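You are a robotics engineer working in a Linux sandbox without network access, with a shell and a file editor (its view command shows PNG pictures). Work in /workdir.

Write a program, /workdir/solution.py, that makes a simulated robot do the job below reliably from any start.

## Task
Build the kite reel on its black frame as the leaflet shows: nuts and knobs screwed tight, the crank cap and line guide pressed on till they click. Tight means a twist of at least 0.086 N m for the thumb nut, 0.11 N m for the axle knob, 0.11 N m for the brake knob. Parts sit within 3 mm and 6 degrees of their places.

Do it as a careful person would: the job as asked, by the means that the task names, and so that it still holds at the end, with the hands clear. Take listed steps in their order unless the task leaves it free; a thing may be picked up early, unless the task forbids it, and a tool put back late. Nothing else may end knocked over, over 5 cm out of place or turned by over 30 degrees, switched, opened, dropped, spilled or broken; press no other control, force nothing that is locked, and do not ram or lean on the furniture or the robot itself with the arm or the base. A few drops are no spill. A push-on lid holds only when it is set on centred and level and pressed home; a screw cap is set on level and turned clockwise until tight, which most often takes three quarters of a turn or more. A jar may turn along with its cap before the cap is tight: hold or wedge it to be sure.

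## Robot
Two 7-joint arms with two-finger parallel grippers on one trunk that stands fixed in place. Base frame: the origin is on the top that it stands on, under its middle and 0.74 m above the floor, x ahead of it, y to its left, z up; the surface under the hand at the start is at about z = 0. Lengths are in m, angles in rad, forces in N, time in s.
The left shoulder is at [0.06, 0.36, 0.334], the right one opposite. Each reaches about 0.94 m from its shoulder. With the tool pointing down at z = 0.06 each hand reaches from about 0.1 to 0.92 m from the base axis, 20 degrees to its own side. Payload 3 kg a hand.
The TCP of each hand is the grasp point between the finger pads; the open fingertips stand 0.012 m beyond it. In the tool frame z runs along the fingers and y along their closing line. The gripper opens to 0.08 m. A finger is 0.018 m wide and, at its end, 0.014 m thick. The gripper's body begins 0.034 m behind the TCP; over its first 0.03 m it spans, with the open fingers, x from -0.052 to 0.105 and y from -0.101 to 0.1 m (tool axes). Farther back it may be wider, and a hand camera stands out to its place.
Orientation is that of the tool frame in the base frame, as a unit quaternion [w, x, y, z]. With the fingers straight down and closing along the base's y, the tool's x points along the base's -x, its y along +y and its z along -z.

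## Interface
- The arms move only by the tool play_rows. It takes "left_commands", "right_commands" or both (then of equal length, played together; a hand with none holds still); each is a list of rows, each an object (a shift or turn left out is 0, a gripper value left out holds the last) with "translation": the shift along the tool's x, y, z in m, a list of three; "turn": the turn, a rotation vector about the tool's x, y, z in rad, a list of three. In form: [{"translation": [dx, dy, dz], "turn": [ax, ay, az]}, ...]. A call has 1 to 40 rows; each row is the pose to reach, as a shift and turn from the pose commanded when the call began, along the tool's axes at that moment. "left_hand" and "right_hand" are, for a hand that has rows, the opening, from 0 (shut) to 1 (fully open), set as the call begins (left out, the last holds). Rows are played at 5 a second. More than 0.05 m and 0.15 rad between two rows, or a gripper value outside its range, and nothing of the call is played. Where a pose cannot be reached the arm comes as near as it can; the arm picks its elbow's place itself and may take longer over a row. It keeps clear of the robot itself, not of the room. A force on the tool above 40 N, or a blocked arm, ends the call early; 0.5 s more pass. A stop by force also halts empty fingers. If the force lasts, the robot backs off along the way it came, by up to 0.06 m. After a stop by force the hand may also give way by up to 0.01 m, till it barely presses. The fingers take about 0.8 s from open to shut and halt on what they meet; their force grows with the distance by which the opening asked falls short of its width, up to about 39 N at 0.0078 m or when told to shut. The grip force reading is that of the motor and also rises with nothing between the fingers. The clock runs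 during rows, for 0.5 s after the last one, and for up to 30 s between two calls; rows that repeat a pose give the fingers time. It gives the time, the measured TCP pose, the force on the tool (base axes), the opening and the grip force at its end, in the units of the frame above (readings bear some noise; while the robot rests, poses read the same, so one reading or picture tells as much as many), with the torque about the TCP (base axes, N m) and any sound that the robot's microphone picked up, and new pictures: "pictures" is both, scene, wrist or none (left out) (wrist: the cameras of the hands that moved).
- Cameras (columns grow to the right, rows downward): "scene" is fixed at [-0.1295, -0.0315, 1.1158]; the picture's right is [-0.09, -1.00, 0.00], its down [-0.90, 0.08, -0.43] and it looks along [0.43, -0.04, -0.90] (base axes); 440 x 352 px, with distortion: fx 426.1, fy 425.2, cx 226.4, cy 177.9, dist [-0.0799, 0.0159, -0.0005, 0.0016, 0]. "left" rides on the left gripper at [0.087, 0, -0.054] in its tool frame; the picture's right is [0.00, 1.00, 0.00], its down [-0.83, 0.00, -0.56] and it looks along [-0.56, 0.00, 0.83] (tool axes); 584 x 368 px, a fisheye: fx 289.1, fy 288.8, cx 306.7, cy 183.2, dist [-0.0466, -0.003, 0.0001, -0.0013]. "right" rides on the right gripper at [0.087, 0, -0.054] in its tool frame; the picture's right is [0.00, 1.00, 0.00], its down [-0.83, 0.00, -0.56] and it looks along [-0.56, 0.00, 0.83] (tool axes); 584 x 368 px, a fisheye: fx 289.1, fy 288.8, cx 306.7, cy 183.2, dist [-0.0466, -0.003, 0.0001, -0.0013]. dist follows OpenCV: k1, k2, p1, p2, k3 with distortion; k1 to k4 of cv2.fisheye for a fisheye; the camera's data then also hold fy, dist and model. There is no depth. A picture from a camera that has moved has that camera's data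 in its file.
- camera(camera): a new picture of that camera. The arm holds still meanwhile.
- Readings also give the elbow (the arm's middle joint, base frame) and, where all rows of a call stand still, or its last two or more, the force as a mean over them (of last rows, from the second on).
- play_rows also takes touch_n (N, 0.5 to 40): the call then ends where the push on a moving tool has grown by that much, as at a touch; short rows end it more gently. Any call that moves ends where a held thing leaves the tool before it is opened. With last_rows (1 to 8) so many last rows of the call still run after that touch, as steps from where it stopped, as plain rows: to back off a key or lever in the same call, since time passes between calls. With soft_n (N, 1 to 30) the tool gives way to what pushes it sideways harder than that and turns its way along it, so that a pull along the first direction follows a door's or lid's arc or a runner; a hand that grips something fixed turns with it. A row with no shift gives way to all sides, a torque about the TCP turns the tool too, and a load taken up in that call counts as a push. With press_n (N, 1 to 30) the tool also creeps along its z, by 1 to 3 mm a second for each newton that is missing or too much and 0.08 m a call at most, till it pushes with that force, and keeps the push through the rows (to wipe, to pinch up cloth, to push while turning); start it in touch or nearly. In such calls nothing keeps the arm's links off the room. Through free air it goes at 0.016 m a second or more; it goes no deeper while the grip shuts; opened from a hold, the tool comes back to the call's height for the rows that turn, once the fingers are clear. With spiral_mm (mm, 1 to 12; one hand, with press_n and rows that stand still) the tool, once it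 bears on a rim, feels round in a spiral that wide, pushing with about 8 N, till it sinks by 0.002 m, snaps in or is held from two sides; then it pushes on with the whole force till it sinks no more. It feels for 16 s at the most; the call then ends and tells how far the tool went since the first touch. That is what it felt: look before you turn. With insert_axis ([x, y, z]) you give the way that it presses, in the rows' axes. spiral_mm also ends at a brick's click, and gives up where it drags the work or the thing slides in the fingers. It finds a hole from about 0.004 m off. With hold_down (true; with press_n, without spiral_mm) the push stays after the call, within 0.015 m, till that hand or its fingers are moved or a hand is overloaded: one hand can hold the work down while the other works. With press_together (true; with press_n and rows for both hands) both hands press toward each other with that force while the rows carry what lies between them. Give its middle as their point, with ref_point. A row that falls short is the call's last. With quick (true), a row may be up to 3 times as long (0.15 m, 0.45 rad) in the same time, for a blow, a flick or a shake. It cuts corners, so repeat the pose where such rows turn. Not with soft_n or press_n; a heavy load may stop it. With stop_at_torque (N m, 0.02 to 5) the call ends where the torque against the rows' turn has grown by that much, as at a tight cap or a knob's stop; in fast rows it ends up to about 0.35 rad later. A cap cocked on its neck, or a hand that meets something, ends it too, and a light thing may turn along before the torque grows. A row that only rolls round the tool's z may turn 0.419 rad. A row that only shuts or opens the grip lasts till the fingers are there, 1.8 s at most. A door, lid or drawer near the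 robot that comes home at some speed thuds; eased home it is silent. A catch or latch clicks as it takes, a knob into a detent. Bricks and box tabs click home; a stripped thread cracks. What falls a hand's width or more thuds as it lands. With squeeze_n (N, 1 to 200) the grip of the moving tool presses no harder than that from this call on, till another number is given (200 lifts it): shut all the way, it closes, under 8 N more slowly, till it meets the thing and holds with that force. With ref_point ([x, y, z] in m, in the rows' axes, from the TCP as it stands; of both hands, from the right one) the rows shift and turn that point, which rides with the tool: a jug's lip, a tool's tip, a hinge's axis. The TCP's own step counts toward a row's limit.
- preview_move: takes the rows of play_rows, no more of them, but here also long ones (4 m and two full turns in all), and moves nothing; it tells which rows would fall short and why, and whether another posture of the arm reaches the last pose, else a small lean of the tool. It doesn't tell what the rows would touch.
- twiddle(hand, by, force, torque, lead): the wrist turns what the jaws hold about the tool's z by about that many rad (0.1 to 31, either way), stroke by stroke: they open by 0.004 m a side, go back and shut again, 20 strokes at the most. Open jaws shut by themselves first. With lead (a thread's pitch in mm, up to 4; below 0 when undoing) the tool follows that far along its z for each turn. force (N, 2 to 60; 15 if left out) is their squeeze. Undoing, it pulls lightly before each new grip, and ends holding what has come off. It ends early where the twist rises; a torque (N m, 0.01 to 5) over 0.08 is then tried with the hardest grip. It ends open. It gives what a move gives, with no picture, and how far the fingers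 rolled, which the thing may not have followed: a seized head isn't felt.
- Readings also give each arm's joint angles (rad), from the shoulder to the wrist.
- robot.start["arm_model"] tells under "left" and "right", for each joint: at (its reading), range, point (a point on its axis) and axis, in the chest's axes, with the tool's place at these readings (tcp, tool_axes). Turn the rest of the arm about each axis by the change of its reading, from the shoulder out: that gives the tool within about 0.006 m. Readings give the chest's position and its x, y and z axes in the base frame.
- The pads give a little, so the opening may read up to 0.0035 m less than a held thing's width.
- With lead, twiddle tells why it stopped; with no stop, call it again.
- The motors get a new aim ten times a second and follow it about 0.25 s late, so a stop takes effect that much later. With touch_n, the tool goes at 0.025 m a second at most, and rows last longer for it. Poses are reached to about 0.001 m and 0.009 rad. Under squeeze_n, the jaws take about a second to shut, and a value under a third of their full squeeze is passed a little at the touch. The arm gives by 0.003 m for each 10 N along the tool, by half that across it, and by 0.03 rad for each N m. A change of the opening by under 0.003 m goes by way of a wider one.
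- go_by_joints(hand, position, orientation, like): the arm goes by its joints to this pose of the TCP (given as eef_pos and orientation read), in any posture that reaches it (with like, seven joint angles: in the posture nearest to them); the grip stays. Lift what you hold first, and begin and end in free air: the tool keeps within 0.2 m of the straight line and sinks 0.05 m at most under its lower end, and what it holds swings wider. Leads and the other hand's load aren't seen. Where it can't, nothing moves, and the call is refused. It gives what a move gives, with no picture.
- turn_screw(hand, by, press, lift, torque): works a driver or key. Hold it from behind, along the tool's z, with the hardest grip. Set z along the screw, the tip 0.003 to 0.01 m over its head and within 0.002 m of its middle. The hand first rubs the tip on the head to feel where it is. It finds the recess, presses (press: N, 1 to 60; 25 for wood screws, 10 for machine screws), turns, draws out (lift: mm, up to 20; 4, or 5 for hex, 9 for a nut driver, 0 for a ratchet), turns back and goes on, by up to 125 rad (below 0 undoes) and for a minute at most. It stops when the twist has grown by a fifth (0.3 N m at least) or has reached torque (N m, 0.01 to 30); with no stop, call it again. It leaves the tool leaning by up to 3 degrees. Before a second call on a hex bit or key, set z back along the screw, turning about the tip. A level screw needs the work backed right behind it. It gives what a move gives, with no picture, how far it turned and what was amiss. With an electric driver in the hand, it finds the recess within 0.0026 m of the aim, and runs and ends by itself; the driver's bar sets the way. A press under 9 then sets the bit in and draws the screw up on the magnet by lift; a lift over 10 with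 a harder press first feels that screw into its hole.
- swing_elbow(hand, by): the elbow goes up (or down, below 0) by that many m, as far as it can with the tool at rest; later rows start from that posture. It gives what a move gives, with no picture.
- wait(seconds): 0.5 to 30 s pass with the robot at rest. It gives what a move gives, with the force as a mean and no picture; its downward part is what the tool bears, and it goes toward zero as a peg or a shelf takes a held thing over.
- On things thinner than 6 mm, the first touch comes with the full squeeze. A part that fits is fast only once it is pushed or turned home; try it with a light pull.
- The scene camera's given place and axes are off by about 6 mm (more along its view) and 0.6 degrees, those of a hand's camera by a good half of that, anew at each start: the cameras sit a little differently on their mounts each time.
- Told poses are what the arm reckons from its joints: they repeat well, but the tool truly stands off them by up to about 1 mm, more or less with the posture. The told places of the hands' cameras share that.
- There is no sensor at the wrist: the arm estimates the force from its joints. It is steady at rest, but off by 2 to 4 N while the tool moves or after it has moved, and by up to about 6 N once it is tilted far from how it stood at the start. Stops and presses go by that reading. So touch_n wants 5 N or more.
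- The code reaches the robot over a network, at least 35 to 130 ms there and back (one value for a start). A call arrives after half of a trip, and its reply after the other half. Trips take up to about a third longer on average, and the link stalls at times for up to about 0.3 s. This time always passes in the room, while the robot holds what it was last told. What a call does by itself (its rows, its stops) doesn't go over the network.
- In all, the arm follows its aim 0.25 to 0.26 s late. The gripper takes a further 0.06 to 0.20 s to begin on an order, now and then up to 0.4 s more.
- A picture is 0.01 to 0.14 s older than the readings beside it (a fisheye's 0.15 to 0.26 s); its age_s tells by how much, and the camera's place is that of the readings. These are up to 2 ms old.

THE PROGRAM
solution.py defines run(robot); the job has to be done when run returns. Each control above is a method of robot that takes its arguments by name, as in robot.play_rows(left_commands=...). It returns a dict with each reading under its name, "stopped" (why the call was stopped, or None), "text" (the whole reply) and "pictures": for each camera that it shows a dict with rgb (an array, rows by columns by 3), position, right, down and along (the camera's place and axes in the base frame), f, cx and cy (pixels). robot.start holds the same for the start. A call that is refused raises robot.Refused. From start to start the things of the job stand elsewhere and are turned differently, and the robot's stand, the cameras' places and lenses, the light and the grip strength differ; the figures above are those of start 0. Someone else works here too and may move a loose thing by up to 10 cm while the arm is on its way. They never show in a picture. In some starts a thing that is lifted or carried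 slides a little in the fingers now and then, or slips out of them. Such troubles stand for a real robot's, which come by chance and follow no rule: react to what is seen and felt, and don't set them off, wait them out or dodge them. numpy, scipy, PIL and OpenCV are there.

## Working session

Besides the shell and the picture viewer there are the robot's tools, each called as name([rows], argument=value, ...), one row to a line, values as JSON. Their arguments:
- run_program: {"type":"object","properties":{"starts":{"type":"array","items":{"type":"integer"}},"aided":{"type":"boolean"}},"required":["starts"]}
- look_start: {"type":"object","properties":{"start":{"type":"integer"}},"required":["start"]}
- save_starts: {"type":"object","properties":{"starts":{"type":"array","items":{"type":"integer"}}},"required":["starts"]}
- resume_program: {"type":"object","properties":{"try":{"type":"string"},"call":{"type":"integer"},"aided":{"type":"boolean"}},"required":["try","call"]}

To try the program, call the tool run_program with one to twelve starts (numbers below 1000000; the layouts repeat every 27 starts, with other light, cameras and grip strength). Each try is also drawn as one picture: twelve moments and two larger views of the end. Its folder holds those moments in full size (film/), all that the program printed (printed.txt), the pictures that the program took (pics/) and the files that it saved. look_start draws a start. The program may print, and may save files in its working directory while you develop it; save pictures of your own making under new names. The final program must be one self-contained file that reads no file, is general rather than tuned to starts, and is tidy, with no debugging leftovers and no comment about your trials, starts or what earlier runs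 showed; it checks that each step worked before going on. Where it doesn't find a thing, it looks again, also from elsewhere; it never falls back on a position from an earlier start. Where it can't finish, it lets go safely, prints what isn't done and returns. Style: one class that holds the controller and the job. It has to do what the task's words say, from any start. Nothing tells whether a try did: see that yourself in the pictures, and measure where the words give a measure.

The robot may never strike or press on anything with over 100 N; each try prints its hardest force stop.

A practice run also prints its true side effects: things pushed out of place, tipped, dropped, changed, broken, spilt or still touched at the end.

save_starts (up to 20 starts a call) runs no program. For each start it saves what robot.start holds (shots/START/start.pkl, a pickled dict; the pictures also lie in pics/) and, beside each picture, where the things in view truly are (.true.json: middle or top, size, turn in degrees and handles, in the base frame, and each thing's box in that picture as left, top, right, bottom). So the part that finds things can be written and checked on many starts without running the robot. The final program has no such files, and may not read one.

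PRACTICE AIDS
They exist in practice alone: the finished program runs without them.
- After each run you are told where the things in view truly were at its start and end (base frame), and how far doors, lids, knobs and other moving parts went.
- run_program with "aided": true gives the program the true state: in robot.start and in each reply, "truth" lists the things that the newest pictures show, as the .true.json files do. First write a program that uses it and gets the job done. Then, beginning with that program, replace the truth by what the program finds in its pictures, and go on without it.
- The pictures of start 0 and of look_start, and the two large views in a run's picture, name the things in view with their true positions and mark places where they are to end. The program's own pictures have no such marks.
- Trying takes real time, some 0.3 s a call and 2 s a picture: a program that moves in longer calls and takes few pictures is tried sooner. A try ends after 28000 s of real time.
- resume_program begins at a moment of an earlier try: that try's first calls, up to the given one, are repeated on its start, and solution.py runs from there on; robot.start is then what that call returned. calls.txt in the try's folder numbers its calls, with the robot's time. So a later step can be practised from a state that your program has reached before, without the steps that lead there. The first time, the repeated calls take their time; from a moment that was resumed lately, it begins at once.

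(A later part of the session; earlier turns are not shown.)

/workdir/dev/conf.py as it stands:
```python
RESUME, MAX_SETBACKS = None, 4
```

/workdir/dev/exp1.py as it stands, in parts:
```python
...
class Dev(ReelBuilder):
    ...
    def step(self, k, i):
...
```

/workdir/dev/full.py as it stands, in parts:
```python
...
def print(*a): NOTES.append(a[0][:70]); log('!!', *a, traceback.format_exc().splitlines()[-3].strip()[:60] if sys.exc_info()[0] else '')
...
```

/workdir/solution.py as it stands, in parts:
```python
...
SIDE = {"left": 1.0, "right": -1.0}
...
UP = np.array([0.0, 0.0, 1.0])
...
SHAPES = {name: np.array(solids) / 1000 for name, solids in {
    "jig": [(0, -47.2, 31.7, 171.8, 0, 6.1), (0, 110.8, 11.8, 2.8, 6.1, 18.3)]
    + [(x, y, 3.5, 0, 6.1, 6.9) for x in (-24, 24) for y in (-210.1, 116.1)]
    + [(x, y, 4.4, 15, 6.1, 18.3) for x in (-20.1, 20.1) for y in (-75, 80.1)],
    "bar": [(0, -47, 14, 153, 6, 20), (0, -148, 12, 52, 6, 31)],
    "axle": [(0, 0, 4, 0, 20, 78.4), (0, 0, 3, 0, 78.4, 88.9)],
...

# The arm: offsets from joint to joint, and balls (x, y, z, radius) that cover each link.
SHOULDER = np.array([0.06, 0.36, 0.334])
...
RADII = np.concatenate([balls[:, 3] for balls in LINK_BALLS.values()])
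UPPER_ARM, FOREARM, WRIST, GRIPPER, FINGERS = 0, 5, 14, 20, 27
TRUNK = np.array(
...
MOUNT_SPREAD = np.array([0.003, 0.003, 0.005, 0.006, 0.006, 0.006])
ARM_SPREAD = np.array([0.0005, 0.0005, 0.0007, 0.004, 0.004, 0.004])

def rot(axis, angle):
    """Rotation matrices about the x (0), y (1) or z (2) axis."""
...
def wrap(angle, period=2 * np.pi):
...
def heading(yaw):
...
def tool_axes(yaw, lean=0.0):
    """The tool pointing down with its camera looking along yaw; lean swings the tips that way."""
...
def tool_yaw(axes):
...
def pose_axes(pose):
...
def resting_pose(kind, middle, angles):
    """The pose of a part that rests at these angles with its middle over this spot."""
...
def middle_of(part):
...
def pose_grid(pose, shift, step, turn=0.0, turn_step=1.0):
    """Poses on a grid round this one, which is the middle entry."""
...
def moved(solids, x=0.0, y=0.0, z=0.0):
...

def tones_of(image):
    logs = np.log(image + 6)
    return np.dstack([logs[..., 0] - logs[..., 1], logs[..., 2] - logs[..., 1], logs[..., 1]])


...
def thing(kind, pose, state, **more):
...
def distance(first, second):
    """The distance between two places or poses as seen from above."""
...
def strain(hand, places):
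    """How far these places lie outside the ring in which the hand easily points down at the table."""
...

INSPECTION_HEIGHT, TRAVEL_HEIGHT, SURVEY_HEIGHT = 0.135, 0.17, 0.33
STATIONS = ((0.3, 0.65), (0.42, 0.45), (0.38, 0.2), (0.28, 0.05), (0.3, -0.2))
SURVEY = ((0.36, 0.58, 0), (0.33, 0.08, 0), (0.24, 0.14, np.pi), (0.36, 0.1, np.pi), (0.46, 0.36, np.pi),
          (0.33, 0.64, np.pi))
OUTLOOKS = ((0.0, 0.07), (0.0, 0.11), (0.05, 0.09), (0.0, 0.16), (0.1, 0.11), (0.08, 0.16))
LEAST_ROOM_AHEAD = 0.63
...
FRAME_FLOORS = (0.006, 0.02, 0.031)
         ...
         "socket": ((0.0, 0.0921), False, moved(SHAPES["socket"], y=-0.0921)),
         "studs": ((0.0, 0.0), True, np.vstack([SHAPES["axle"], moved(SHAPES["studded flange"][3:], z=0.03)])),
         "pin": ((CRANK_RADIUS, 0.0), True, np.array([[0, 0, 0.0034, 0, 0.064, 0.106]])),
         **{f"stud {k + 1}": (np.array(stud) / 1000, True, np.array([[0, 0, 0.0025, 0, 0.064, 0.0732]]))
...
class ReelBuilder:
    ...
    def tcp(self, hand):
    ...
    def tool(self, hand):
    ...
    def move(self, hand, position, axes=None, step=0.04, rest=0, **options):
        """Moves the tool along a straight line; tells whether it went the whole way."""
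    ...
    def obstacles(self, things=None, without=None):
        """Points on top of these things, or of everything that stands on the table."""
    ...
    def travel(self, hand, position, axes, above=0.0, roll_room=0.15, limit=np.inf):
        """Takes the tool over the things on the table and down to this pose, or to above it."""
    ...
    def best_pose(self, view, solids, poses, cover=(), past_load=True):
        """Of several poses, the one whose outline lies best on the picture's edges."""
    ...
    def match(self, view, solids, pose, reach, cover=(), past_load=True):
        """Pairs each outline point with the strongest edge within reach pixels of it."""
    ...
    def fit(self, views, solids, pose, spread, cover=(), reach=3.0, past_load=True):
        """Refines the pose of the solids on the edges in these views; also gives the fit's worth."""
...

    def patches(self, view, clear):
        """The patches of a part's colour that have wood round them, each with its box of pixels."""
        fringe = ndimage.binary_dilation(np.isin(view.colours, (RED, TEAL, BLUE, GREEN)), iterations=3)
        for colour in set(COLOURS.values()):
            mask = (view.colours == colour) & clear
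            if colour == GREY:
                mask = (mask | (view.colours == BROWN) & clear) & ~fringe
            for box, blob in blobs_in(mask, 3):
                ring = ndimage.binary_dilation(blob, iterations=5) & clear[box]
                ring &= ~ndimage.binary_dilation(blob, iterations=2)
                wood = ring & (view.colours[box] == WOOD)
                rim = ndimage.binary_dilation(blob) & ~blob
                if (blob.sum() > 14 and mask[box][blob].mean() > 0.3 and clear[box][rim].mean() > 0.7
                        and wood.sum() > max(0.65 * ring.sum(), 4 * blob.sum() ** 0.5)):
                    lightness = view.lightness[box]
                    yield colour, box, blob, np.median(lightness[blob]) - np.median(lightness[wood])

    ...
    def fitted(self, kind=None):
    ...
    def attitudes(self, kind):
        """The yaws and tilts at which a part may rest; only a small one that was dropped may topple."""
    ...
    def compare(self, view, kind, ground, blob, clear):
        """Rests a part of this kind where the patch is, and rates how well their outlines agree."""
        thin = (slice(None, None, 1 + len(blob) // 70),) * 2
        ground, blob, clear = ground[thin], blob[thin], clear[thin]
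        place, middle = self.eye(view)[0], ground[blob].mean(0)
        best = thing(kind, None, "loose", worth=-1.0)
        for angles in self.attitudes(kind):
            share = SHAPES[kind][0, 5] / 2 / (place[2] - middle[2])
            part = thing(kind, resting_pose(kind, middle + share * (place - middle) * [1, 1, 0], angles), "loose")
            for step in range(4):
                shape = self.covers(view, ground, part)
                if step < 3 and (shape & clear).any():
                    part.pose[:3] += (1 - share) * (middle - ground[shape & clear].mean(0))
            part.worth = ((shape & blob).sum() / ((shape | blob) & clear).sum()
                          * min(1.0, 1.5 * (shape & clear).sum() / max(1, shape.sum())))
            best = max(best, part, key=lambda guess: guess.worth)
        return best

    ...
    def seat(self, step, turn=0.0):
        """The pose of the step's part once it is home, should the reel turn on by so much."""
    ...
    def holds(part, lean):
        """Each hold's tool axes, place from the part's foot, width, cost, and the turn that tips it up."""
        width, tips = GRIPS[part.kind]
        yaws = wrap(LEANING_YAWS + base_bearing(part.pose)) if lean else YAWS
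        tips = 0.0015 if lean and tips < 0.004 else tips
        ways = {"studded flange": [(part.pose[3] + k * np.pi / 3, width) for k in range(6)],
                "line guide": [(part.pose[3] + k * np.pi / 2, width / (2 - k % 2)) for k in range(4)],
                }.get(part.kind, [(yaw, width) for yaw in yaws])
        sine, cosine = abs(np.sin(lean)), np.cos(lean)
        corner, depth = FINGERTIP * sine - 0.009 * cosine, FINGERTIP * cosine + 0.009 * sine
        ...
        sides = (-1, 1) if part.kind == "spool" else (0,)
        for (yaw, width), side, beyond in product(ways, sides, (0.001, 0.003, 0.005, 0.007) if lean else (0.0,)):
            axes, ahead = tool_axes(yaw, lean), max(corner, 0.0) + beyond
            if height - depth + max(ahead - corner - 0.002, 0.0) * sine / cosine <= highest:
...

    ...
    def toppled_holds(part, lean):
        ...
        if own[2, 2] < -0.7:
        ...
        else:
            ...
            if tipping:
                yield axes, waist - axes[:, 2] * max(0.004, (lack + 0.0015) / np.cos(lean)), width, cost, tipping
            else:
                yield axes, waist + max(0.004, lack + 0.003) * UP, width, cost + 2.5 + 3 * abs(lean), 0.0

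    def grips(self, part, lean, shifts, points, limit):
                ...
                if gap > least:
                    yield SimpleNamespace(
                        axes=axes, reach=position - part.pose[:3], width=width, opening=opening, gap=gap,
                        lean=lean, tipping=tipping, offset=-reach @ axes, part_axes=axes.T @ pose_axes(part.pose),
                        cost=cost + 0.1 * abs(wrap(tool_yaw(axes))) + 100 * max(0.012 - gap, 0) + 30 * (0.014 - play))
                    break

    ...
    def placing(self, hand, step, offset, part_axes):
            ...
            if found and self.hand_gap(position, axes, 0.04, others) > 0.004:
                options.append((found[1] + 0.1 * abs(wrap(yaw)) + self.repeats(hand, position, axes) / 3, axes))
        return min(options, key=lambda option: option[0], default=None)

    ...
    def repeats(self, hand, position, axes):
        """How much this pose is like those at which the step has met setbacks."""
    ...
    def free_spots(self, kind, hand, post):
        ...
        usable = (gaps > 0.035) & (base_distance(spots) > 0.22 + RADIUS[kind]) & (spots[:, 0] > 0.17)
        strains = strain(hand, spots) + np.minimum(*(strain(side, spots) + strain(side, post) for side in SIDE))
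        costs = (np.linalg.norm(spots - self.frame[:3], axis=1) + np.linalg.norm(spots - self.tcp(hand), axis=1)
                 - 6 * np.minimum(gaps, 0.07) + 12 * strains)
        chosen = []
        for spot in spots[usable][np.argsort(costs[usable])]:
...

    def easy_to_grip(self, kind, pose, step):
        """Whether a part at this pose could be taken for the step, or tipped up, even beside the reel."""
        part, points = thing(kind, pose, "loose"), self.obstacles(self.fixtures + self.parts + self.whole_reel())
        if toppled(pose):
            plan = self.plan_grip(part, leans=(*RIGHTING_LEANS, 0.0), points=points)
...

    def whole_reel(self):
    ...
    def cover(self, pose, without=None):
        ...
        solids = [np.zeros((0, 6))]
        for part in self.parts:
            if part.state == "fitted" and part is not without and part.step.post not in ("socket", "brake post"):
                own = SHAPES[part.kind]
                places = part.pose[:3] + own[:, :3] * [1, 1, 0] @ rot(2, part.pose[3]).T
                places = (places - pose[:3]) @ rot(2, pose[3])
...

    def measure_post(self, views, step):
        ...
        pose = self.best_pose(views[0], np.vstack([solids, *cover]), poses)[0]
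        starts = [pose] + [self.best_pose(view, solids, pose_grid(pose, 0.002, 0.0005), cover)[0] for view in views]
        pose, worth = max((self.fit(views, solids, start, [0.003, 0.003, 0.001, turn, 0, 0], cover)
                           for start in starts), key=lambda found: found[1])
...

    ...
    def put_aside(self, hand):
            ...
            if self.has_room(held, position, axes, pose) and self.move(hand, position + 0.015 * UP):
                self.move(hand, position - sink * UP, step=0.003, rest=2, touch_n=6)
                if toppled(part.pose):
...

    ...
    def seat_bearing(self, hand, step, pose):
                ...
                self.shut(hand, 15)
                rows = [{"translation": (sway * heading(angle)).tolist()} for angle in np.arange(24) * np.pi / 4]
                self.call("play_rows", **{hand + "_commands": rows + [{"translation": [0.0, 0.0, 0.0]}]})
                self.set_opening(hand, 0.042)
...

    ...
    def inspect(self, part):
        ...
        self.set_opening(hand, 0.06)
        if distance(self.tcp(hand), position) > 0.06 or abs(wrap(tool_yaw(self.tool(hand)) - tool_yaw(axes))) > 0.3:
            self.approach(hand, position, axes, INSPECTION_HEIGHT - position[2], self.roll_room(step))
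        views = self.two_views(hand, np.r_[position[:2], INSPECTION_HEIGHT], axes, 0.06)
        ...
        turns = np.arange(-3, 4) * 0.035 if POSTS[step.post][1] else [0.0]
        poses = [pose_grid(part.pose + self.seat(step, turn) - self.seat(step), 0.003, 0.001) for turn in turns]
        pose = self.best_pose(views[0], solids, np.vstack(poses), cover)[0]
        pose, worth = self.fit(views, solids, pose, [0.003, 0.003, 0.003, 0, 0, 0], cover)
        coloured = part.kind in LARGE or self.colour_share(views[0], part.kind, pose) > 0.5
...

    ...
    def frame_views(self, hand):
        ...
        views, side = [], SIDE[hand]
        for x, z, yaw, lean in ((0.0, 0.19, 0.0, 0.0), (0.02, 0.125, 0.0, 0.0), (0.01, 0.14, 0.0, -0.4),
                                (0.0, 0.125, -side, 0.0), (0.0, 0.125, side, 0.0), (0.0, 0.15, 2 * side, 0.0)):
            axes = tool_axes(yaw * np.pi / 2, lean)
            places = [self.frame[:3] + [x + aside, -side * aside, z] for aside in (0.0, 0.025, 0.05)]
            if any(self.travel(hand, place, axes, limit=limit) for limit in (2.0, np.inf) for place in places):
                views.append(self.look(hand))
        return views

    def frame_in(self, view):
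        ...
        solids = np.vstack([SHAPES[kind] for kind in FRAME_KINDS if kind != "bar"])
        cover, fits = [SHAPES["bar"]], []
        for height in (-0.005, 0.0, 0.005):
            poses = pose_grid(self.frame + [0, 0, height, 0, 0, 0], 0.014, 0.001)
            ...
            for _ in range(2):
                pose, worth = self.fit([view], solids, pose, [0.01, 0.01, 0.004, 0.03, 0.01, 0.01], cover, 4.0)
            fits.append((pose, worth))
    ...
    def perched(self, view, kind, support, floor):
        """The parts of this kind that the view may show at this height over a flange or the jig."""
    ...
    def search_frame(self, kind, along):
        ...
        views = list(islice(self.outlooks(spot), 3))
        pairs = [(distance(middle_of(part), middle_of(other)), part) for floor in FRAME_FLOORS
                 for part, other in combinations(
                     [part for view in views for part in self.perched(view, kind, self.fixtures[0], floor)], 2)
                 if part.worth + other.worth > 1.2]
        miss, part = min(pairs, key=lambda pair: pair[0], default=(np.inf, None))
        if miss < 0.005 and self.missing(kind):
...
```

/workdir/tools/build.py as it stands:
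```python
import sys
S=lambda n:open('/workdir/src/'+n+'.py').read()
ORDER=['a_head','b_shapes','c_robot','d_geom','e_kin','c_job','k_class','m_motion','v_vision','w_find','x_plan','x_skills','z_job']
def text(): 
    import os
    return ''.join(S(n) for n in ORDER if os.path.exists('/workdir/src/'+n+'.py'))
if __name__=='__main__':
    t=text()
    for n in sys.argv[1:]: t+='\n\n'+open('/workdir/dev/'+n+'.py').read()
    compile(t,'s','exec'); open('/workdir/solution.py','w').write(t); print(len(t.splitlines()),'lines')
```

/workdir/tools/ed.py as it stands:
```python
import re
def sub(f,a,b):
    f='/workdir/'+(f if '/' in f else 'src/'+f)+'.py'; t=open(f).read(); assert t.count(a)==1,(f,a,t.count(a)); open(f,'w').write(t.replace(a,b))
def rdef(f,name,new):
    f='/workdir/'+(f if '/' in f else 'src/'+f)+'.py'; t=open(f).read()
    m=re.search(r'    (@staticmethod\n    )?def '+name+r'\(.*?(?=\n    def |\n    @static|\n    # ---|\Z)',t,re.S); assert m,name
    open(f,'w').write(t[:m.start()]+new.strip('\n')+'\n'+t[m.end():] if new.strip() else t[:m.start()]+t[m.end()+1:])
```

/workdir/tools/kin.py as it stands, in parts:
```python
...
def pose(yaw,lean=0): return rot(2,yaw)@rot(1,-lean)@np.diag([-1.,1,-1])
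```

```bash
cd /workdir/tools; cat > _a.py <<'EOF'
from ed import *
sub('c_robot','UPPER_ARM, FOREARM, WRIST, GRIPPER, FINGERS = 0, 5, 14, 20, 27','FOREARM, WRIST, GRIPPER, FINGERS = 5, 14, 20, 27')
sub('c_robot','# The arm: offsets from joint to joint, and balls (x, y, z, radius) that cover each link.','# The arm: offsets from joint to joint, balls (x, y, z, radius) that cover each link, and the\n# number of the ball with which each of its sections begins.')
sub('c_job','''(0.0, 0.0), True, np.vstack([SHAPES["axle"], moved(SHAPES["studded flange"][3:], z=0.03)])),''','''(0.0, 0.0), True,
                   np.vstack([SHAPES["axle"], moved(SHAPES["studded flange"][3:], z=0.03)])),''')
sub('w_find','''    def patches(self, view, clear):''','''    @staticmethod
    def patches(view, clear):''')
sub('w_find','''        best = thing(kind, None, "loose", worth=-1.0)
        for angles in self.attitudes(kind):
            share = SHAPES[kind][0, 5] / 2 / (place[2] - middle[2])
            part = thing(kind, resting_pose(kind, middle + share * (place - middle) * [1, 1, 0], angles), "loose")
''','''        share = SHAPES[kind][0, 5] / 2 / (place[2] - middle[2])
        spot, best = middle + share * (place - middle) * [1, 1, 0], thing(kind, None, "loose", worth=-1.0)
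        for angles in self.attitudes(kind):
            part = thing(kind, resting_pose(kind, spot, angles), "loose")
''')
sub('x_plan','''        for (yaw, width), side, beyond in product(ways, sides, (0.001, 0.003, 0.005, 0.007) if lean else (0.0,)):
''','''        beyonds = (0.001, 0.003, 0.005, 0.007) if lean else (0.0,)
        for (yaw, width), side, beyond in product(ways, sides, beyonds):
''')
sub('x_plan','''                yield axes, waist - axes[:, 2] * max(0.004, (lack + 0.0015) / np.cos(lean)), width, cost, tipping
''','''                back = max(0.004, (lack + 0.0015) / np.cos(lean))
                yield axes, waist - back * axes[:, 2], width, cost, tipping
''')
sub('x_plan','''                    yield SimpleNamespace(
                        axes=axes, reach=position - part.pose[:3], width=width, opening=opening, gap=gap,
                        lean=lean, tipping=tipping, offset=-reach @ axes, part_axes=axes.T @ pose_axes(part.pose),
                        cost=cost + 0.1 * abs(wrap(tool_yaw(axes))) + 100 * max(0.012 - gap, 0) + 30 * (0.014 - play))
''','''                    cost += 0.1 * abs(wrap(tool_yaw(axes))) + 100 * max(0.012 - gap, 0) + 30 * (0.014 - play)
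                    yield SimpleNamespace(axes=axes, reach=position - part.pose[:3], lean=lean, cost=cost,
                                          width=width, opening=opening, gap=gap, tipping=tipping,
                                          offset=-reach @ axes, part_axes=axes.T @ pose_axes(part.pose))
''')
sub('x_plan','''                options.append((found[1] + 0.1 * abs(wrap(yaw)) + self.repeats(hand, position, axes) / 3, axes))
''','''                cost = found[1] + 0.1 * abs(wrap(yaw)) + self.repeats(hand, position, axes) / 3
                options.append((cost, axes))
''')
sub('x_plan','''        strains = strain(hand, spots) + np.minimum(*(strain(side, spots) + strain(side, post) for side in SIDE))
        costs = (np.linalg.norm(spots - self.frame[:3], axis=1) + np.linalg.norm(spots - self.tcp(hand), axis=1)
                 - 6 * np.minimum(gaps, 0.07) + 12 * strains)
''','''        onward = np.minimum(*(strain(side, spots) + strain(side, post) for side in SIDE))
        ways = sum(np.linalg.norm(spots - end, axis=1) for end in (self.frame[:3], self.tcp(hand)))
        costs = ways - 6 * np.minimum(gaps, 0.07) + 12 * (strain(hand, spots) + onward)
''')
sub('x_plan','''        part, points = thing(kind, pose, "loose"), self.obstacles(self.fixtures + self.parts + self.whole_reel())
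''','''        part = thing(kind, pose, "loose")
        points = self.obstacles(self.fixtures + self.parts + self.whole_reel())
''')
sub('x_skills','''        for part in self.parts:
            if part.state == "fitted" and part is not without and part.step.post not in ("socket", "brake post"):
''','''        for part in self.fitted():
            if part is not without and part.step.post not in ("socket", "brake post"):
''')
sub('x_skills','''        for part in self.parts:
            if part.state == "fitted":
                part.pose[[0, 1, 3]] = self.seat(part.step)[[0, 1, 3]]
''','''        for part in self.fitted():
            part.pose[[0, 1, 3]] = self.seat(part.step)[[0, 1, 3]]
''')
sub('x_skills','''        starts = [pose] + [self.best_pose(view, solids, pose_grid(pose, 0.002, 0.0005), cover)[0] for view in views]
''','''        nearby = pose_grid(pose, 0.002, 0.0005)
        starts = [pose] + [self.best_pose(view, solids, nearby, cover)[0] for view in views]
''')
sub('x_skills','''                rows = [{"translation": (sway * heading(angle)).tolist()} for angle in np.arange(24) * np.pi / 4]
''','''                rows = [{"translation": (sway * heading(k * np.pi / 4)).tolist()} for k in range(24)]
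''')
sub('x_skills','''        if distance(self.tcp(hand), position) > 0.06 or abs(wrap(tool_yaw(self.tool(hand)) - tool_yaw(axes))) > 0.3:
''','''        askew = abs(wrap(tool_yaw(self.tool(hand)) - tool_yaw(axes)))
        if distance(self.tcp(hand), position) > 0.06 or askew > 0.3:
''')
sub('x_skills','''        poses = [pose_grid(part.pose + self.seat(step, turn) - self.seat(step), 0.003, 0.001) for turn in turns]
''','''        poses = [pose_grid(part.pose + self.seat(step, turn) - self.seat(step), 0.003, 0.001)
                 for turn in turns]
''')
sub('x_skills','self.move(hand, position - sink * UP, step=0.003, rest=2, touch_n=6)','self.move(hand, position - sink * UP, step=0.002, rest=2, touch_n=6)')
sub('z_job','''        for x, z, yaw, lean in ((0.0, 0.19, 0.0, 0.0), (0.02, 0.125, 0.0, 0.0), (0.01, 0.14, 0.0, -0.4),
                                (0.0, 0.125, -side, 0.0), (0.0, 0.125, side, 0.0), (0.0, 0.15, 2 * side, 0.0)):
            axes = tool_axes(yaw * np.pi / 2, lean)
''','''        for x, z, quarters, lean in FRAME_VIEWS:
            axes = tool_axes(side * quarters * np.pi / 2, lean)
''')
sub('c_job','OUTLOOKS = ','''FRAME_VIEWS = ((0.0, 0.19, 0, 0.0), (0.02, 0.125, 0, 0.0), (0.01, 0.14, 0, -0.4), (0.0, 0.125, -1, 0.0),
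               (0.0, 0.125, 1, 0.0), (0.0, 0.15, 2, 0.0))
OUTLOOKS = ''')
sub('z_job','''            if any(self.travel(hand, place, axes, limit=limit) for limit in (2.0, np.inf) for place in places):
''','''            if any(self.travel(hand, place, axes, limit=most) for most in (2.0, np.inf) for place in places):
''')
sub('z_job','''        cover, fits = [SHAPES["bar"]], []
''','''        cover, spread, fits = [SHAPES["bar"]], [0.01, 0.01, 0.004, 0.03, 0.01, 0.01], []
''')
sub('z_job','self.fit([view], solids, pose, [0.01, 0.01, 0.004, 0.03, 0.01, 0.01], cover, 4.0)','self.fit([view], solids, pose, spread, cover, 4.0)')
sub('z_job','''        pairs = [(distance(middle_of(part), middle_of(other)), part) for floor in FRAME_FLOORS
                 for part, other in combinations(
                     [part for view in views for part in self.perched(view, kind, self.fixtures[0], floor)], 2)
                 if part.worth + other.worth > 1.2]
''','''        levels = [[part for view in views for part in self.perched(view, kind, self.fixtures[0], floor)]
                  for floor in FRAME_FLOORS]
        pairs = [(distance(middle_of(part), middle_of(other)), part) for level in levels
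                 for part, other in combinations(level, 2) if part.worth + other.worth > 1.2]
''')
sub('d_geom','''


def tones_of''','''

def tones_of''')
sub('c_job','''
INSPECTION_HEIGHT,''','''

# Places for the tool, given for the left hand: stops on a detour (x, y), views of the table (x, y, yaw),
# views of the frame (ahead, height, quarter turns, lean) and views of a spot (back, height).
INSPECTION_HEIGHT,''')
sub('c_robot','''0.004, 0.004, 0.004])
''','''0.004, 0.004, 0.004])

''')
EOF
python3 _a.py; cd ..; python3 tools/build.py; awk 'length>110' solution.py; python3 - <<'EOF'
import re
L=open('/workdir/solution.py').read().split('\n')
for i,l in enumerate(L):
    if re.match(r'(def|class) ',l) and not (L[i-1]=='' and L[i-2]=='' and L[i-3]!=''): print(i,l)
print(len(re.findall(r'\n\n\n\n','\n'.join(L))))
EOF
cp -r src src_040; echo "RESUME, MAX_SETBACKS = None, 9" > dev/conf.py; cd tools; OMP_NUM_THREADS=1 timeout 550 python3 geo.py 6 18 11 13 1 | cut -c1-600
```

```text
1984 lines
0
6 [ 0.34 -0.06] thumb nut(0.25,-0.09)l+0.00 c0.1 ->(0.18,-0.04) brake knob(0.39,-0.09)l+0.00 c0.2 ->(0.44,-0.16) bearing(0.13,0.24)r+0.42 c2.2 ->(0.22,0.16) bearing(0.03,-0.25)l+0.60 c6.5 ->(0.36,0.14) line guide(0.18,-0.12)l-0.20 c1.3 ->(0.18,-0.10) [19s]
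18 [ 0.23 -0.01] bearing(0.13,-0.07)l+0.00 c0.6 ->(0.36,0.14) bearing(0.17,-0.09)l+0.00 c1.0 ->(0.34,-0.22) crank grip(0.18,-0.01)l+0.00 c0.4 ->(0.34,0.06) crank cap(0.14,0.03)r+0.00 c0.9 ->(0.18,0.16) spacer(0.07,0.24)r+0.60 c5.6 ->(0.46,0.28) spool(0.22,0.43)r+0.60 c3.1 ->(0.34,0.32) thumb nut(0.05,-0.24)l+0.60 c6.1 ->(0.30,-0.30) (no axle knob) line guide(0.03,0.15)r-0.35 c3.1 ->(0.24,0.20) [39s]
11 [ 0.34 -0.06] line guide(0.41,-0.03)l+0.00 c0.4 ->(0.44,0.04) bearing(0.20,-0.44)r-0.70 c6.0 ->(0.44,-0.26) thumb nut(0.06,-0.24)l+0.50 c3.9 ->(0.20,-0.10) axle knob(0.28,-0.43)l+0.20 c1.1 ->(0.22,-0.18) crank cap(0.07,0.21)r+0.20 c2.4 ->(0.18,0.14) brake knob(0.22,-0.50)r-0.60 c2.7 ->(0.44,-0.22) [48s]
13 [ 0.34 -0.16] line guide(0.44,-0.09)l-0.35 c2.0 ->(0.24,0.04) brake knob(0.12,-0.46)r-1.00 c4.3 ->(0.34,0.06) [26s]
1 [ 0.34 -0.06] line guide(0.44,-0.06)r+0.00 c0.1 ->(0.44,-0.16) thumb nut(0.08,-0.23)l+0.50 c3.2 ->(0.18,-0.14) axle knob(0.19,-0.41)l+0.50 c2.6 ->(0.18,-0.10) crank cap(0.20,0.30)r+0.42 c2.4 ->(0.28,0.14) [29s]
```

```bash
cd /workdir; python3 tools/build.py proxy full
```

```text
2107 lines
```

run_program(starts=[87,99,90,146,136,155,156,145], aided=true)

```text
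start 87: the program ran to its end; ended at 3278 s after 2200 calls; force stops 0; side effects: none; picture: runs/040_start87/film.png
truly, at the start (base frame, m): reel spacer middle [0.138, 0.069, 0.005], turned 111.0 degrees; studded flange middle [0.326, 0.168, 0.022], turned -90.0 degrees; line spool middle [0.401, 0.379, 0.013], turned -52.0 degrees; crank flange middle [0.356, -0.381, 0.023], turned -2.0 degrees; ball bearing middle [0.132, 0.242, 0.004], turned 100.0 degrees; ball bearing middle [0.03, -0.247, 0.004], turned -147.0 degrees; crank grip middle [0.281, 0.305, 0.017], turned 67.0 degrees; thumb nut middle [0.249, -0.086, 0.009], turned 38.0 degrees; thumb nut middle [0.217, -0.326, 0.009], turned 83.0 degrees; thumb nut middle [0.469, -0.43, 0.009], turned 48.0 degrees; axle knob middle [0.447, -0.525, 0.01], turned 43.0 degrees; brake knob middle [0.393, -0.085, 0.011], turned 71.0 degrees; crank cap middle [0.132, 0.2, 0.006], turned 106.0 degrees; line guide middle [0.183, -0.125, 0.02], turned 129.0 degrees; leaflet middle [0.612, -0.074, 0.133], turned -84.0 degrees; reel frame middle [0.335, -0.107, 0.048], turned -90.0 degrees
truly, at the end (base frame, m): studded flange middle [0.335, -0.061, 0.052], turned 30.0 degrees; crank flange middle [0.335, -0.061, 0.083], turned -91.0 degrees; crank grip middle [0.277, -0.06, 0.081], turned 65.0 degrees; thumb nut middle [0.315, -0.095, 0.072], turned 71.0 degrees; thumb nut middle [0.315, -0.026, 0.072], turned 141.0 degrees; thumb nut middle [0.375, -0.061, 0.072], turned 70.0 degrees; axle knob middle [0.335, -0.06, 0.088], turned 134.0 degrees; brake knob middle [0.335, -0.146, 0.077], turned -154.0 degrees; crank cap middle [0.277, -0.06, 0.105], turned 99.0 degrees; line guide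 middle [0.335, 0.032, 0.04], turned 90.0 degrees
ended at step 13 #2195 t3278 r3296 ['Trying again: the left arm finds no way to its goal.', 'Trying again: the thumb nut slipped out of the fingers.', 'The reel is built.']

start 99: the program ran to its end; ended at 2897 s after 1946 calls; force stops 0; side effects: none; picture: runs/040_start99/film.png
truly, at the start (base frame, m): reel spacer middle [0.065, 0.241, 0.005], turned -22.0 degrees; studded flange middle [0.277, 0.241, 0.022], turned -95.0 degrees; line spool middle [0.221, 0.429, 0.013], turned 46.0 degrees; crank flange middle [0.26, -0.32, 0.023], turned -120.0 degrees; ball bearing middle [0.13, -0.068, 0.004], turned 62.0 degrees; ball bearing middle [0.174, -0.088, 0.004], turned 98.0 degrees; crank grip middle [0.176, -0.015, 0.017], turned 126.0 degrees; thumb nut middle [0.442, -0.282, 0.009], turned -95.0 degrees; thumb nut middle [0.071, -0.093, 0.009], turned -163.0 degrees; thumb nut middle [0.052, -0.244, 0.009], turned -18.0 degrees; brake knob middle [0.336, -0.147, 0.011], turned 38.0 degrees; line guide middle [0.032, 0.154, 0.02], turned -5.0 degrees; leaflet middle [0.511, -0.006, 0.133], turned -92.0 degrees; reel frame middle [0.235, -0.057, 0.048], turned -90.0 degrees
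truly, at the end (base frame, m): studded flange middle [0.236, -0.011, 0.052], turned 29.0 degrees; crank flange middle [0.235, -0.011, 0.083], turned -91.0 degrees; crank grip middle [0.177, -0.01, 0.081], turned 139.0 degrees; thumb nut middle [0.215, -0.045, 0.072], turned 48.0 degrees; thumb nut middle [0.276, -0.011, 0.072], turned 51.0 degrees; thumb nut middle [0.216, 0.024, 0.072], turned -15.0 degrees; axle knob middle [0.235, -0.01, 0.088], turned -58.0 degrees; brake knob middle [0.235, -0.096, 0.077], turned -82.0 degrees; crank cap middle [0.177, -0.01, 0.105], turned 11.0 degrees; line guide middle [0.235, 0.082, 0.04], turned -90.0 degrees
ended at step 13 #1944 t2897 r2958 ['Trying again: the spacer is no longer where it was.', 'The reel is built.']

start 90: the program ran to its end; ended at 2362 s after 1663 calls; force stops 0; side effects: none; picture: runs/040_start90/film.png
truly, at the start (base frame, m): reel spacer middle [0.273, 0.076, 0.005], turned 79.0 degrees; studded flange middle [0.186, 0.525, 0.022], turned 57.0 degrees; line spool middle [0.391, 0.602, 0.013], turned -58.0 degrees; crank flange middle [0.49, -0.194, 0.023], turned 169.0 degrees; ball bearing middle [0.153, 0.073, 0.004], turned -57.0 degrees; ball bearing middle [0.207, -0.104, 0.004], turned -59.0 degrees; crank grip middle [0.435, 0.234, 0.017], turned -32.0 degrees; thumb nut middle [0.195, 0.124, 0.009], turned -14.0 degrees; thumb nut middle [0.142, 0.025, 0.009], turned -170.0 degrees; thumb nut middle [0.377, -0.359, 0.009], turned 15.0 degrees; axle knob middle [0.256, -0.169, 0.01], turned -59.0 degrees; brake knob middle [0.232, -0.261, 0.011], turned 66.0 degrees; crank cap middle [0.243, 0.388, 0.006], turned -122.0 degrees; line guide middle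 [0.408, 0.108, 0.02], turned -10.0 degrees; leaflet middle [0.603, 0.253, 0.133], turned -95.0 degrees; reel frame middle [0.335, 0.093, 0.048], turned -90.0 degrees
truly, at the end (base frame, m): studded flange middle [0.335, 0.141, 0.052], turned 149.0 degrees; line spool middle [0.335, 0.14, 0.047], turned 45.0 degrees; crank flange middle [0.335, 0.141, 0.083], turned -92.0 degrees; crank grip middle [0.277, 0.142, 0.081], turned -26.0 degrees; thumb nut middle [0.315, 0.107, 0.072], turned -156.0 degrees; thumb nut middle [0.316, 0.176, 0.072], turned 79.0 degrees; thumb nut middle [0.375, 0.14, 0.072], turned -37.0 degrees; axle knob middle [0.335, 0.14, 0.088], turned -135.0 degrees; brake knob middle [0.335, 0.054, 0.077], turned 126.0 degrees; crank cap middle [0.276, 0.143, 0.105], turned -63.0 degrees; line guide middle [0.335, 0.232, 0.04], turned -90.0 degrees
ended at step 13 #1663 t2362 r2476 ['Trying again: the crank flange needs another grip.', 'The reel is built.']

start 146: the program ran to its end; ended at 8546 s after 4579 calls; force stops 0; side effects: none; picture: runs/040_start146/film.png
truly, at the start (base frame, m): reel spacer middle [0.249, -0.098, 0.005], turned -6.0 degrees; studded flange middle [0.417, 0.191, 0.022], turned 171.0 degrees; line spool middle [0.444, 0.379, 0.013], turned 27.0 degrees; crank flange middle [0.401, -0.361, 0.023], turned 84.0 degrees; ball bearing middle [0.087, 0.076, 0.004], turned -4.0 degrees; ball bearing middle [0.196, -0.442, 0.004], turned 37.0 degrees; crank grip middle [0.127, -0.085, 0.017], turned -78.0 degrees; thumb nut middle [0.062, -0.238, 0.009], turned 51.0 degrees; thumb nut middle [0.413, -0.185, 0.009], turned 28.0 degrees; thumb nut middle [0.261, -0.31, 0.009], turned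 161.0 degrees; axle knob middle [0.285, -0.427, 0.01], turned -34.0 degrees; brake knob middle [0.222, -0.5, 0.011], turned 71.0 degrees; crank cap middle [0.067, 0.214, 0.006], turned 48.0 degrees; line guide middle [0.408, -0.03, 0.02], turned -82.0 degrees; leaflet middle [0.617, -0.12, 0.133], turned -93.0 degrees; reel frame middle [0.335, -0.107, 0.048], turned -90.0 degrees
truly, at the end (base frame, m): studded flange middle [0.334, -0.06, 0.052], turned -170.0 degrees; line spool middle [0.444, 0.379, 0.013], turned 27.0 degrees; crank flange middle [0.401, -0.361, 0.023], turned 84.0 degrees; ball bearing middle [0.123, 0.052, 0.004], turned -46.0 degrees; ball bearing middle [0.196, -0.442, 0.004], turned 37.0 degrees; crank grip middle [0.127, -0.085, 0.017], turned -78.0 degrees; thumb nut middle [0.062, -0.238, 0.009], turned 51.0 degrees; thumb nut middle [0.441, -0.16, 0.009], turned 114.0 degrees; thumb nut middle [0.261, -0.31, 0.009], turned 161.0 degrees; axle knob middle [0.285, -0.427, 0.01], turned -34.0 degrees; brake knob middle [0.222, -0.5, 0.011], turned 71.0 degrees; crank cap middle [0.067, 0.214, 0.006], turned 48.0 degrees; line guide middle [0.44, 0.039, 0.02], turned -150.0 degrees
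ended at step 2 #4579 t8546 r8327 ['Trying again: the thumb nut is no longer where it was.', 'Trying again: the thumb nut does not look as it should.', 'Giving up: dev limit. Not done: bearing, spool, crank flange, bearing,']

start 136: the program ran to its end; ended at 2366 s after 1580 calls; force stops 0; side effects: none; picture: runs/040_start136/film.png
truly, at the start (base frame, m): reel spacer middle [0.166, -0.179, 0.005], turned 138.0 degrees; studded flange middle [0.353, 0.236, 0.022], turned -138.0 degrees; line spool middle [0.473, 0.43, 0.013], turned 101.0 degrees; crank flange middle [0.392, -0.409, 0.023], turned 14.0 degrees; ball bearing middle [0.176, 0.085, 0.004], turned 86.0 degrees; ball bearing middle [0.269, -0.274, 0.004], turned 166.0 degrees; crank grip middle [0.152, -0.008, 0.017], turned 127.0 degrees; thumb nut middle [0.08, -0.235, 0.009], turned 35.0 degrees; thumb nut middle [0.277, -0.326, 0.009], turned 72.0 degrees; thumb nut middle [0.27, -0.18, 0.009], turned -147.0 degrees; axle knob middle [0.192, -0.414, 0.01], turned 24.0 degrees; brake knob middle [0.502, -0.616, 0.011], turned 20.0 degrees; crank cap middle [0.202, 0.296, 0.006], turned 158.0 degrees; line guide middle [0.437, -0.059, 0.02], turned 57.0 degrees; leaflet middle [0.624, -0.072, 0.133], turned -86.0 degrees; reel frame middle [0.335, -0.107, 0.048], turned -90.0 degrees
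truly, at the end (base frame, m): studded flange middle [0.335, -0.059, 0.052], turned -174.0 degrees; crank flange middle [0.335, -0.059, 0.083], turned -175.0 degrees; ball bearing middle [0.335, -0.059, 0.073], turned -114.0 degrees; crank grip middle [0.152, -0.008, 0.017], turned 127.0 degrees; thumb nut middle [0.042, 0.886, 0.01], turned 69.0 degrees; thumb nut middle [0.299, -0.043, 0.072], turned 28.0 degrees; thumb nut middle [0.339, -0.099, 0.072], turned 68.0 degrees; axle knob middle [0.192, -0.414, 0.01], turned 24.0 degrees; brake knob middle [0.502, -0.616, 0.011], turned 20.0 degrees; crank cap middle [0.202, 0.296, 0.006], turned 158.0 degrees; line guide middle [0.441, 0.04, 0.02], turned 60.0 degrees; small hub middle [0.26, 0.86, 0.02], turned -80.0 degrees
ended at step 8 #1580 t2366 r2210 ['Trying again: the crank flange slid in the fingers.', 'Trying again: the thumb nut slipped out of the fingers.', 'Giving up: a thumb nut is nowhere to be found. Not done: thumb nut, ax']

start 155: the program ran to its end; ended at 2645 s after 1805 calls; force stops 0; side effects: none; picture: runs/040_start155/film.png
truly, at the start (base frame, m): reel spacer middle [0.195, -0.208, 0.005], turned 100.0 degrees; studded flange middle [0.354, 0.088, 0.022], turned -73.0 degrees; line spool middle [0.411, 0.32, 0.013], turned 177.0 degrees; crank flange middle [0.456, -0.472, 0.023], turned 91.0 degrees; ball bearing middle [0.097, 0.018, 0.004], turned -51.0 degrees; ball bearing middle [0.42, -0.216, 0.004], turned -84.0 degrees; crank grip middle [0.416, -0.047, 0.017], turned 23.0 degrees; thumb nut middle [0.071, -0.128, 0.009], turned -152.0 degrees; thumb nut middle [0.128, -0.485, 0.009], turned 134.0 degrees; thumb nut middle [0.249, -0.298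, 0.009], turned 28.0 degrees; axle knob middle [0.269, -0.167, 0.01], turned 14.0 degrees; brake knob middle [0.462, -0.659, 0.011], turned -31.0 degrees; crank cap middle [0.156, 0.262, 0.006], turned -24.0 degrees; line guide middle [0.107, 0.215, 0.02], turned 18.0 degrees; leaflet middle [0.609, -0.106, 0.133], turned -87.0 degrees; reel frame middle [0.335, -0.207, 0.048], turned -90.0 degrees
truly, at the end (base frame, m): studded flange middle [0.336, -0.161, 0.052], turned 30.0 degrees; line spool middle [0.336, -0.162, 0.047], turned 12.0 degrees; crank flange middle [0.335, -0.161, 0.083], turned -90.0 degrees; crank grip middle [0.277, -0.161, 0.081], turned 117.0 degrees; thumb nut middle [0.316, -0.196, 0.072], turned 130.0 degrees; thumb nut middle [0.316, -0.126, 0.072], turned 31.0 degrees; thumb nut middle [0.376, -0.161, 0.072], turned 168.0 degrees; axle knob middle [0.335, -0.161, 0.088], turned -75.0 degrees; brake knob middle [0.335, -0.247, 0.077], turned 6.0 degrees; crank cap middle [0.277, -0.161, 0.105], turned 97.0 degrees; line guide middle [0.335, -0.069, 0.04], turned -90.0 degrees
ended at step 13 #1801 t2645 r2885 ['Trying again: the spacer is no longer where it was.', 'Trying again: the brake knob is no longer where it was.', 'The reel is built.']

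start 156: the program ran to its end; ended at 3810 s after 2652 calls; force stops 1, the hardest at 40 N; side effects: none; picture: runs/040_start156/film.png
truly, at the start (base frame, m): reel spacer middle [0.242, 0.196, 0.005], turned 104.0 degrees; studded flange middle [0.384, 0.282, 0.022], turned -81.0 degrees; line spool middle [0.257, 0.552, 0.013], turned -76.0 degrees; crank flange middle [0.474, -0.277, 0.023], turned 16.0 degrees; ball bearing middle [0.167, 0.118, 0.004], turned 10.0 degrees; ball bearing middle [0.189, -0.317, 0.004], turned 116.0 degrees; crank grip middle [0.25, 0.038, 0.017], turned -18.0 degrees; thumb nut middle [0.424, -0.142, 0.009], turned 77.0 degrees; thumb nut middle [0.588, -0.275, 0.009], turned 90.0 degrees; thumb nut middle [0.268, -0.212, 0.009], turned -137.0 degrees; axle knob middle [0.277, -0.041, 0.01], turned 83.0 degrees; brake knob middle [0.301, -0.461, 0.011], turned 107.0 degrees; crank cap middle [0.229, 0.271, 0.006], turned 44.0 degrees; line guide middle [0.1, -0.073, 0.02], turned 133.0 degrees; leaflet middle [0.586, 0.117, 0.133], turned -91.0 degrees
truly, at the end (base frame, m): studded flange middle [0.335, 0.039, 0.052], turned -28.0 degrees; crank flange middle [0.334, 0.04, 0.083], turned -149.0 degrees; ball bearing middle [0.335, 0.04, 0.073], turned 90.0 degrees; crank grip middle [0.221, 0.08, 0.017], turned -14.0 degrees; thumb nut middle [0.356, 0.005, 0.072], turned -5.0 degrees; thumb nut middle [0.353, 0.075, 0.072], turned 118.0 degrees; thumb nut middle [0.295, 0.038, 0.072], turned -142.0 degrees; axle knob middle [0.335, 0.04, 0.088], turned 113.0 degrees; brake knob middle [0.301, -0.461, 0.011], turned 107.0 degrees; crank cap middle [0.229, 0.271, 0.006], turned 44.0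 degrees; line guide middle [0.1, -0.073, 0.02], turned 133.0 degrees
ended at step 9 #2648 t3810 r4085 ['Trying again: the axle knob does not get tight.', 'Trying again: the axle knob does not get tight.', 'Giving up: dev limit. Not done: axle knob, crank grip, crank cap, brak']

start 145: the program ran to its end; ended at 3012 s after 2023 calls; force stops 0; side effects: none; picture: runs/040_start145/film.png
truly, at the start (base frame, m): reel spacer middle [0.237, 0.104, 0.005], turned -56.0 degrees; studded flange middle [0.362, 0.205, 0.022], turned 171.0 degrees; line spool middle [0.353, 0.411, 0.013], turned -91.0 degrees; crank flange middle [0.318, -0.43, 0.023], turned -120.0 degrees; ball bearing middle [0.308, 0.054, 0.004], turned 51.0 degrees; ball bearing middle [0.166, -0.555, 0.004], turned -177.0 degrees; thumb nut middle [0.377, -0.096, 0.009], turned 135.0 degrees; thumb nut middle [0.537, -0.531, 0.009], turned -80.0 degrees; axle knob middle [0.184, -0.302, 0.01], turned -109.0 degrees; brake knob middle [0.442, -0.673, 0.011], turned 71.0 degrees; line guide middle [0.386, -0.157, 0.02], turned 179.0 degrees; leaflet middle [0.58, -0.113, 0.133], turned -85.0 degrees
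truly, at the end (base frame, m): studded flange middle [0.285, -0.11, 0.052], turned -91.0 degrees; line spool middle [0.284, -0.112, 0.047], turned 75.0 degrees; crank flange middle [0.284, -0.11, 0.083], turned -91.0 degrees; crank grip middle [0.226, -0.109, 0.081], turned 109.0 degrees; thumb nut middle [0.265, -0.075, 0.072], turned 159.0 degrees; thumb nut middle [0.264, -0.144, 0.072], turned -177.0 degrees; thumb nut middle [0.324, -0.111, 0.073], turned 74.0 degrees; axle knob middle [0.285, -0.11, 0.088], turned -135.0 degrees; brake knob middle [0.285, -0.196, 0.077], turned -5.0 degrees; crank cap middle [0.226, -0.109, 0.105], turned -57.0 degrees; line guide middle [0.285, -0.018, 0.04], turned -90.0 degrees; small hub middle [0.21, 0.81, 0.02], turned -80.0 degrees; large petal middle [0.284, 0.984, 0.029], turned -90.0 degrees; large petal middle [0.199, 0.984, 0.029], turned -90.0 degrees; large petal middle [0.369, 0.984, 0.029], turned -90.0 degrees
ended at step 13 #2020 t3012 r3199 ['Trying again: the spacer is no longer where it was.', 'Trying again: the thumb nut does not go on the stud 3.', 'The reel is built.']
```

```bash
cd /workdir; sed -n '/== step 2/,$p' runs/040_start146/log.txt | grep -v "    fit \|saved" | cut -c1-210 | awk 'NR<=46'; echo ...; grep "!!" runs/040_start146/log.txt | cut -c1-100; grep -c RESTS runs/040_start146/log.txt; grep -c " search" runs/040_start146/log.txt
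```

```text
== step 2 bearing #284 t397 r376
  post axle [-1.25 -1.    0.31  0.  ] #296 t408 r384
 pick bearing [83.99 76.01  0.    0.  ] right yaw -150 lean 0.0 open 0.036 #296 t408 r384
   #317 play_rows {'touch_n': 10} [85.8 76.2 14.7] F [0.5, 0.0, 1.9] T [-0.07, 0.03, -0.04] w 0.0357 
    in hand [ 0.41 -0.4  15.  ] (array([ 0.9 ,  0.7 , 10.61]), 0)
  held [86.1  76.76  0.    0.  ] ([0.087, 0.076, 0.004], -4.0) offset [ 0.53  0.   15.  ] seen [ 0.41 -0.4  15.  ] w 0.0208 #322 t440 r405
   #323 go_by_joints {'hand': 'right'} [233.1 -22.2 122.7] F [0.0, -1.2, -0.5] T [0.22, -0.23, 0.08] w 0.0 heard: thud | stopped (right hand): the held thing left the tool; the commanded pose is now the measure
!! Trying again: the bearing slipped out of the fingers. File "solution.py", line 509, in after_move
== step 2 bearing #327 t447 r412
 search bearing #327 t447 r412
  reel left [333.6  -59.56] 100.5 [([0.334, -0.06, 0.052], -260.0)] #335 t462 r421
 search bearing #356 t497 r450
  reel left [333.44 -59.21] 100.4 [([0.334, -0.06, 0.052], -260.0)] #364 t514 r460
  RESTS [443, 451, 457] bearing [122.75  53.66  -0.  ] [0. 0. 0.] 0.83 ([0.123, 0.052, 0.004], -46.0, 0) #457 t680 r595
 search bearing #457 t680 r598
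  reel left [333.57 -59.35] 100.7 [([0.334, -0.06, 0.052], -260.0)] #462 t690 r607
 search bearing #532 t814 r709
  reel left [333.72 -59.27] 100.5 [([0.334, -0.06, 0.052], -260.0)] #540 t828 r719
 search bearing #610 t952 r815
  reel left [333.58 -59.32] 100.4 [([0.334, -0.06, 0.052], -260.0)] #618 t966 r824
 search bearing #731 t1154 r964
  reel left [333.64 -59.18] 100.4 [([0.334, -0.06, 0.052], -260.0)] #737 t1177 r972
 search bearing #807 t1300 r1053
  reel left [333.82 -59.41] 100.5 [([0.334, -0.06, 0.052], -260.0)] #815 t1314 r1060
 search bearing #885 t1436 r1139
  reel left [333.8  -59.27] 100.6 [([0.334, -0.06, 0.052], -260.0)] #893 t1450 r1146
 search bearing #963 t1570 r1216
  reel left [333.53 -59.48] 100.6 [([0.334, -0.06, 0.052], -260.0)] #971 t1586 r1222
 search bearing #1042 t1710 r1296
  reel left [333.69 -59.49] 100.6 [([0.334, -0.06, 0.052], -260.0)] #1050 t1724 r1302
 search bearing #1120 t1847 r1373
  reel left [333.76 -59.31] 100.5 [([0.334, -0.06, 0.052], -260.0)] #1128 t1863 r1380
 search bearing #1198 t1986 r1452
  reel left [333.73 -59.44] 100.5 [([0.334, -0.06, 0.052], -260.0)] #1206 t2003 r1460
 search bearing #1276 t2127 r1536
  reel left [333.72 -59.36] 100.6 [([0.334, -0.06, 0.052], -260.0)] #1284 t2142 r1543
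 search bearing #1354 t2265 r1619
  reel left [333.54 -59.48] 100.5 [([0.334, -0.06, 0.052], -260.0)] #1362 t2280 r1626
 search bearing #1433 t2403 r1695
  reel left [333.83 -59.44] 100.6 [([0.334, -0.06, 0.052], -260.0)] #1441 t2416 r1701
!! Trying again: the bearing does not stay upright. File "solution.py", line 1848, in tidy_up
== step 2 bearing #1514 t2533 r1774
 search bearing #1514 t2533 r1775
  reel right [333.   -60.35] 100.9 [([0.334, -0.06, 0.052], -260.0)] #1518 t2542 r1780
 search bearing #1584 t2661 r1868
  reel right [333.02 -60.15] 100.9 [([0.334, -0.06, 0.052], -260.0)] #1589 t2671 r1875
...
!! Trying again: the line guide needs another grip. File "solution.py", line 1441, in pick
!! Trying again: the bearing slipped out of the fingers. File "solution.py", line 509, in after_move
!! Trying again: the bearing does not stay upright. File "solution.py", line 1848, in tidy_up
!! Trying again: the bearing does not stay upright. File "solution.py", line 1848, in tidy_up
!! Trying again: the bearing does not stay upright. File "solution.py", line 1848, in tidy_up
!! Trying again: the thumb nut slipped out of the fingers. File "solution.py", line 509, in after_mo
!! Trying again: the thumb nut is no longer where it was. File "solution.py", line 1415, in find_aga
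!! Trying again: the thumb nut is no longer where it was. File "solution.py", line 1415, in find_aga
!! Trying again: the thumb nut is no longer where it was. File "solution.py", line 1415, in find_aga
!! Trying again: the thumb nut is no longer where it was. File "solution.py", line 1415, in find_aga
!! Trying again: the thumb nut does not look as it should. File "solution.py", line 1425, in find_ag
!! Giving up: dev limit. Not done: bearing, spool, crank flange, bearing, thumb nut, thumb nut, thum
3
32
```

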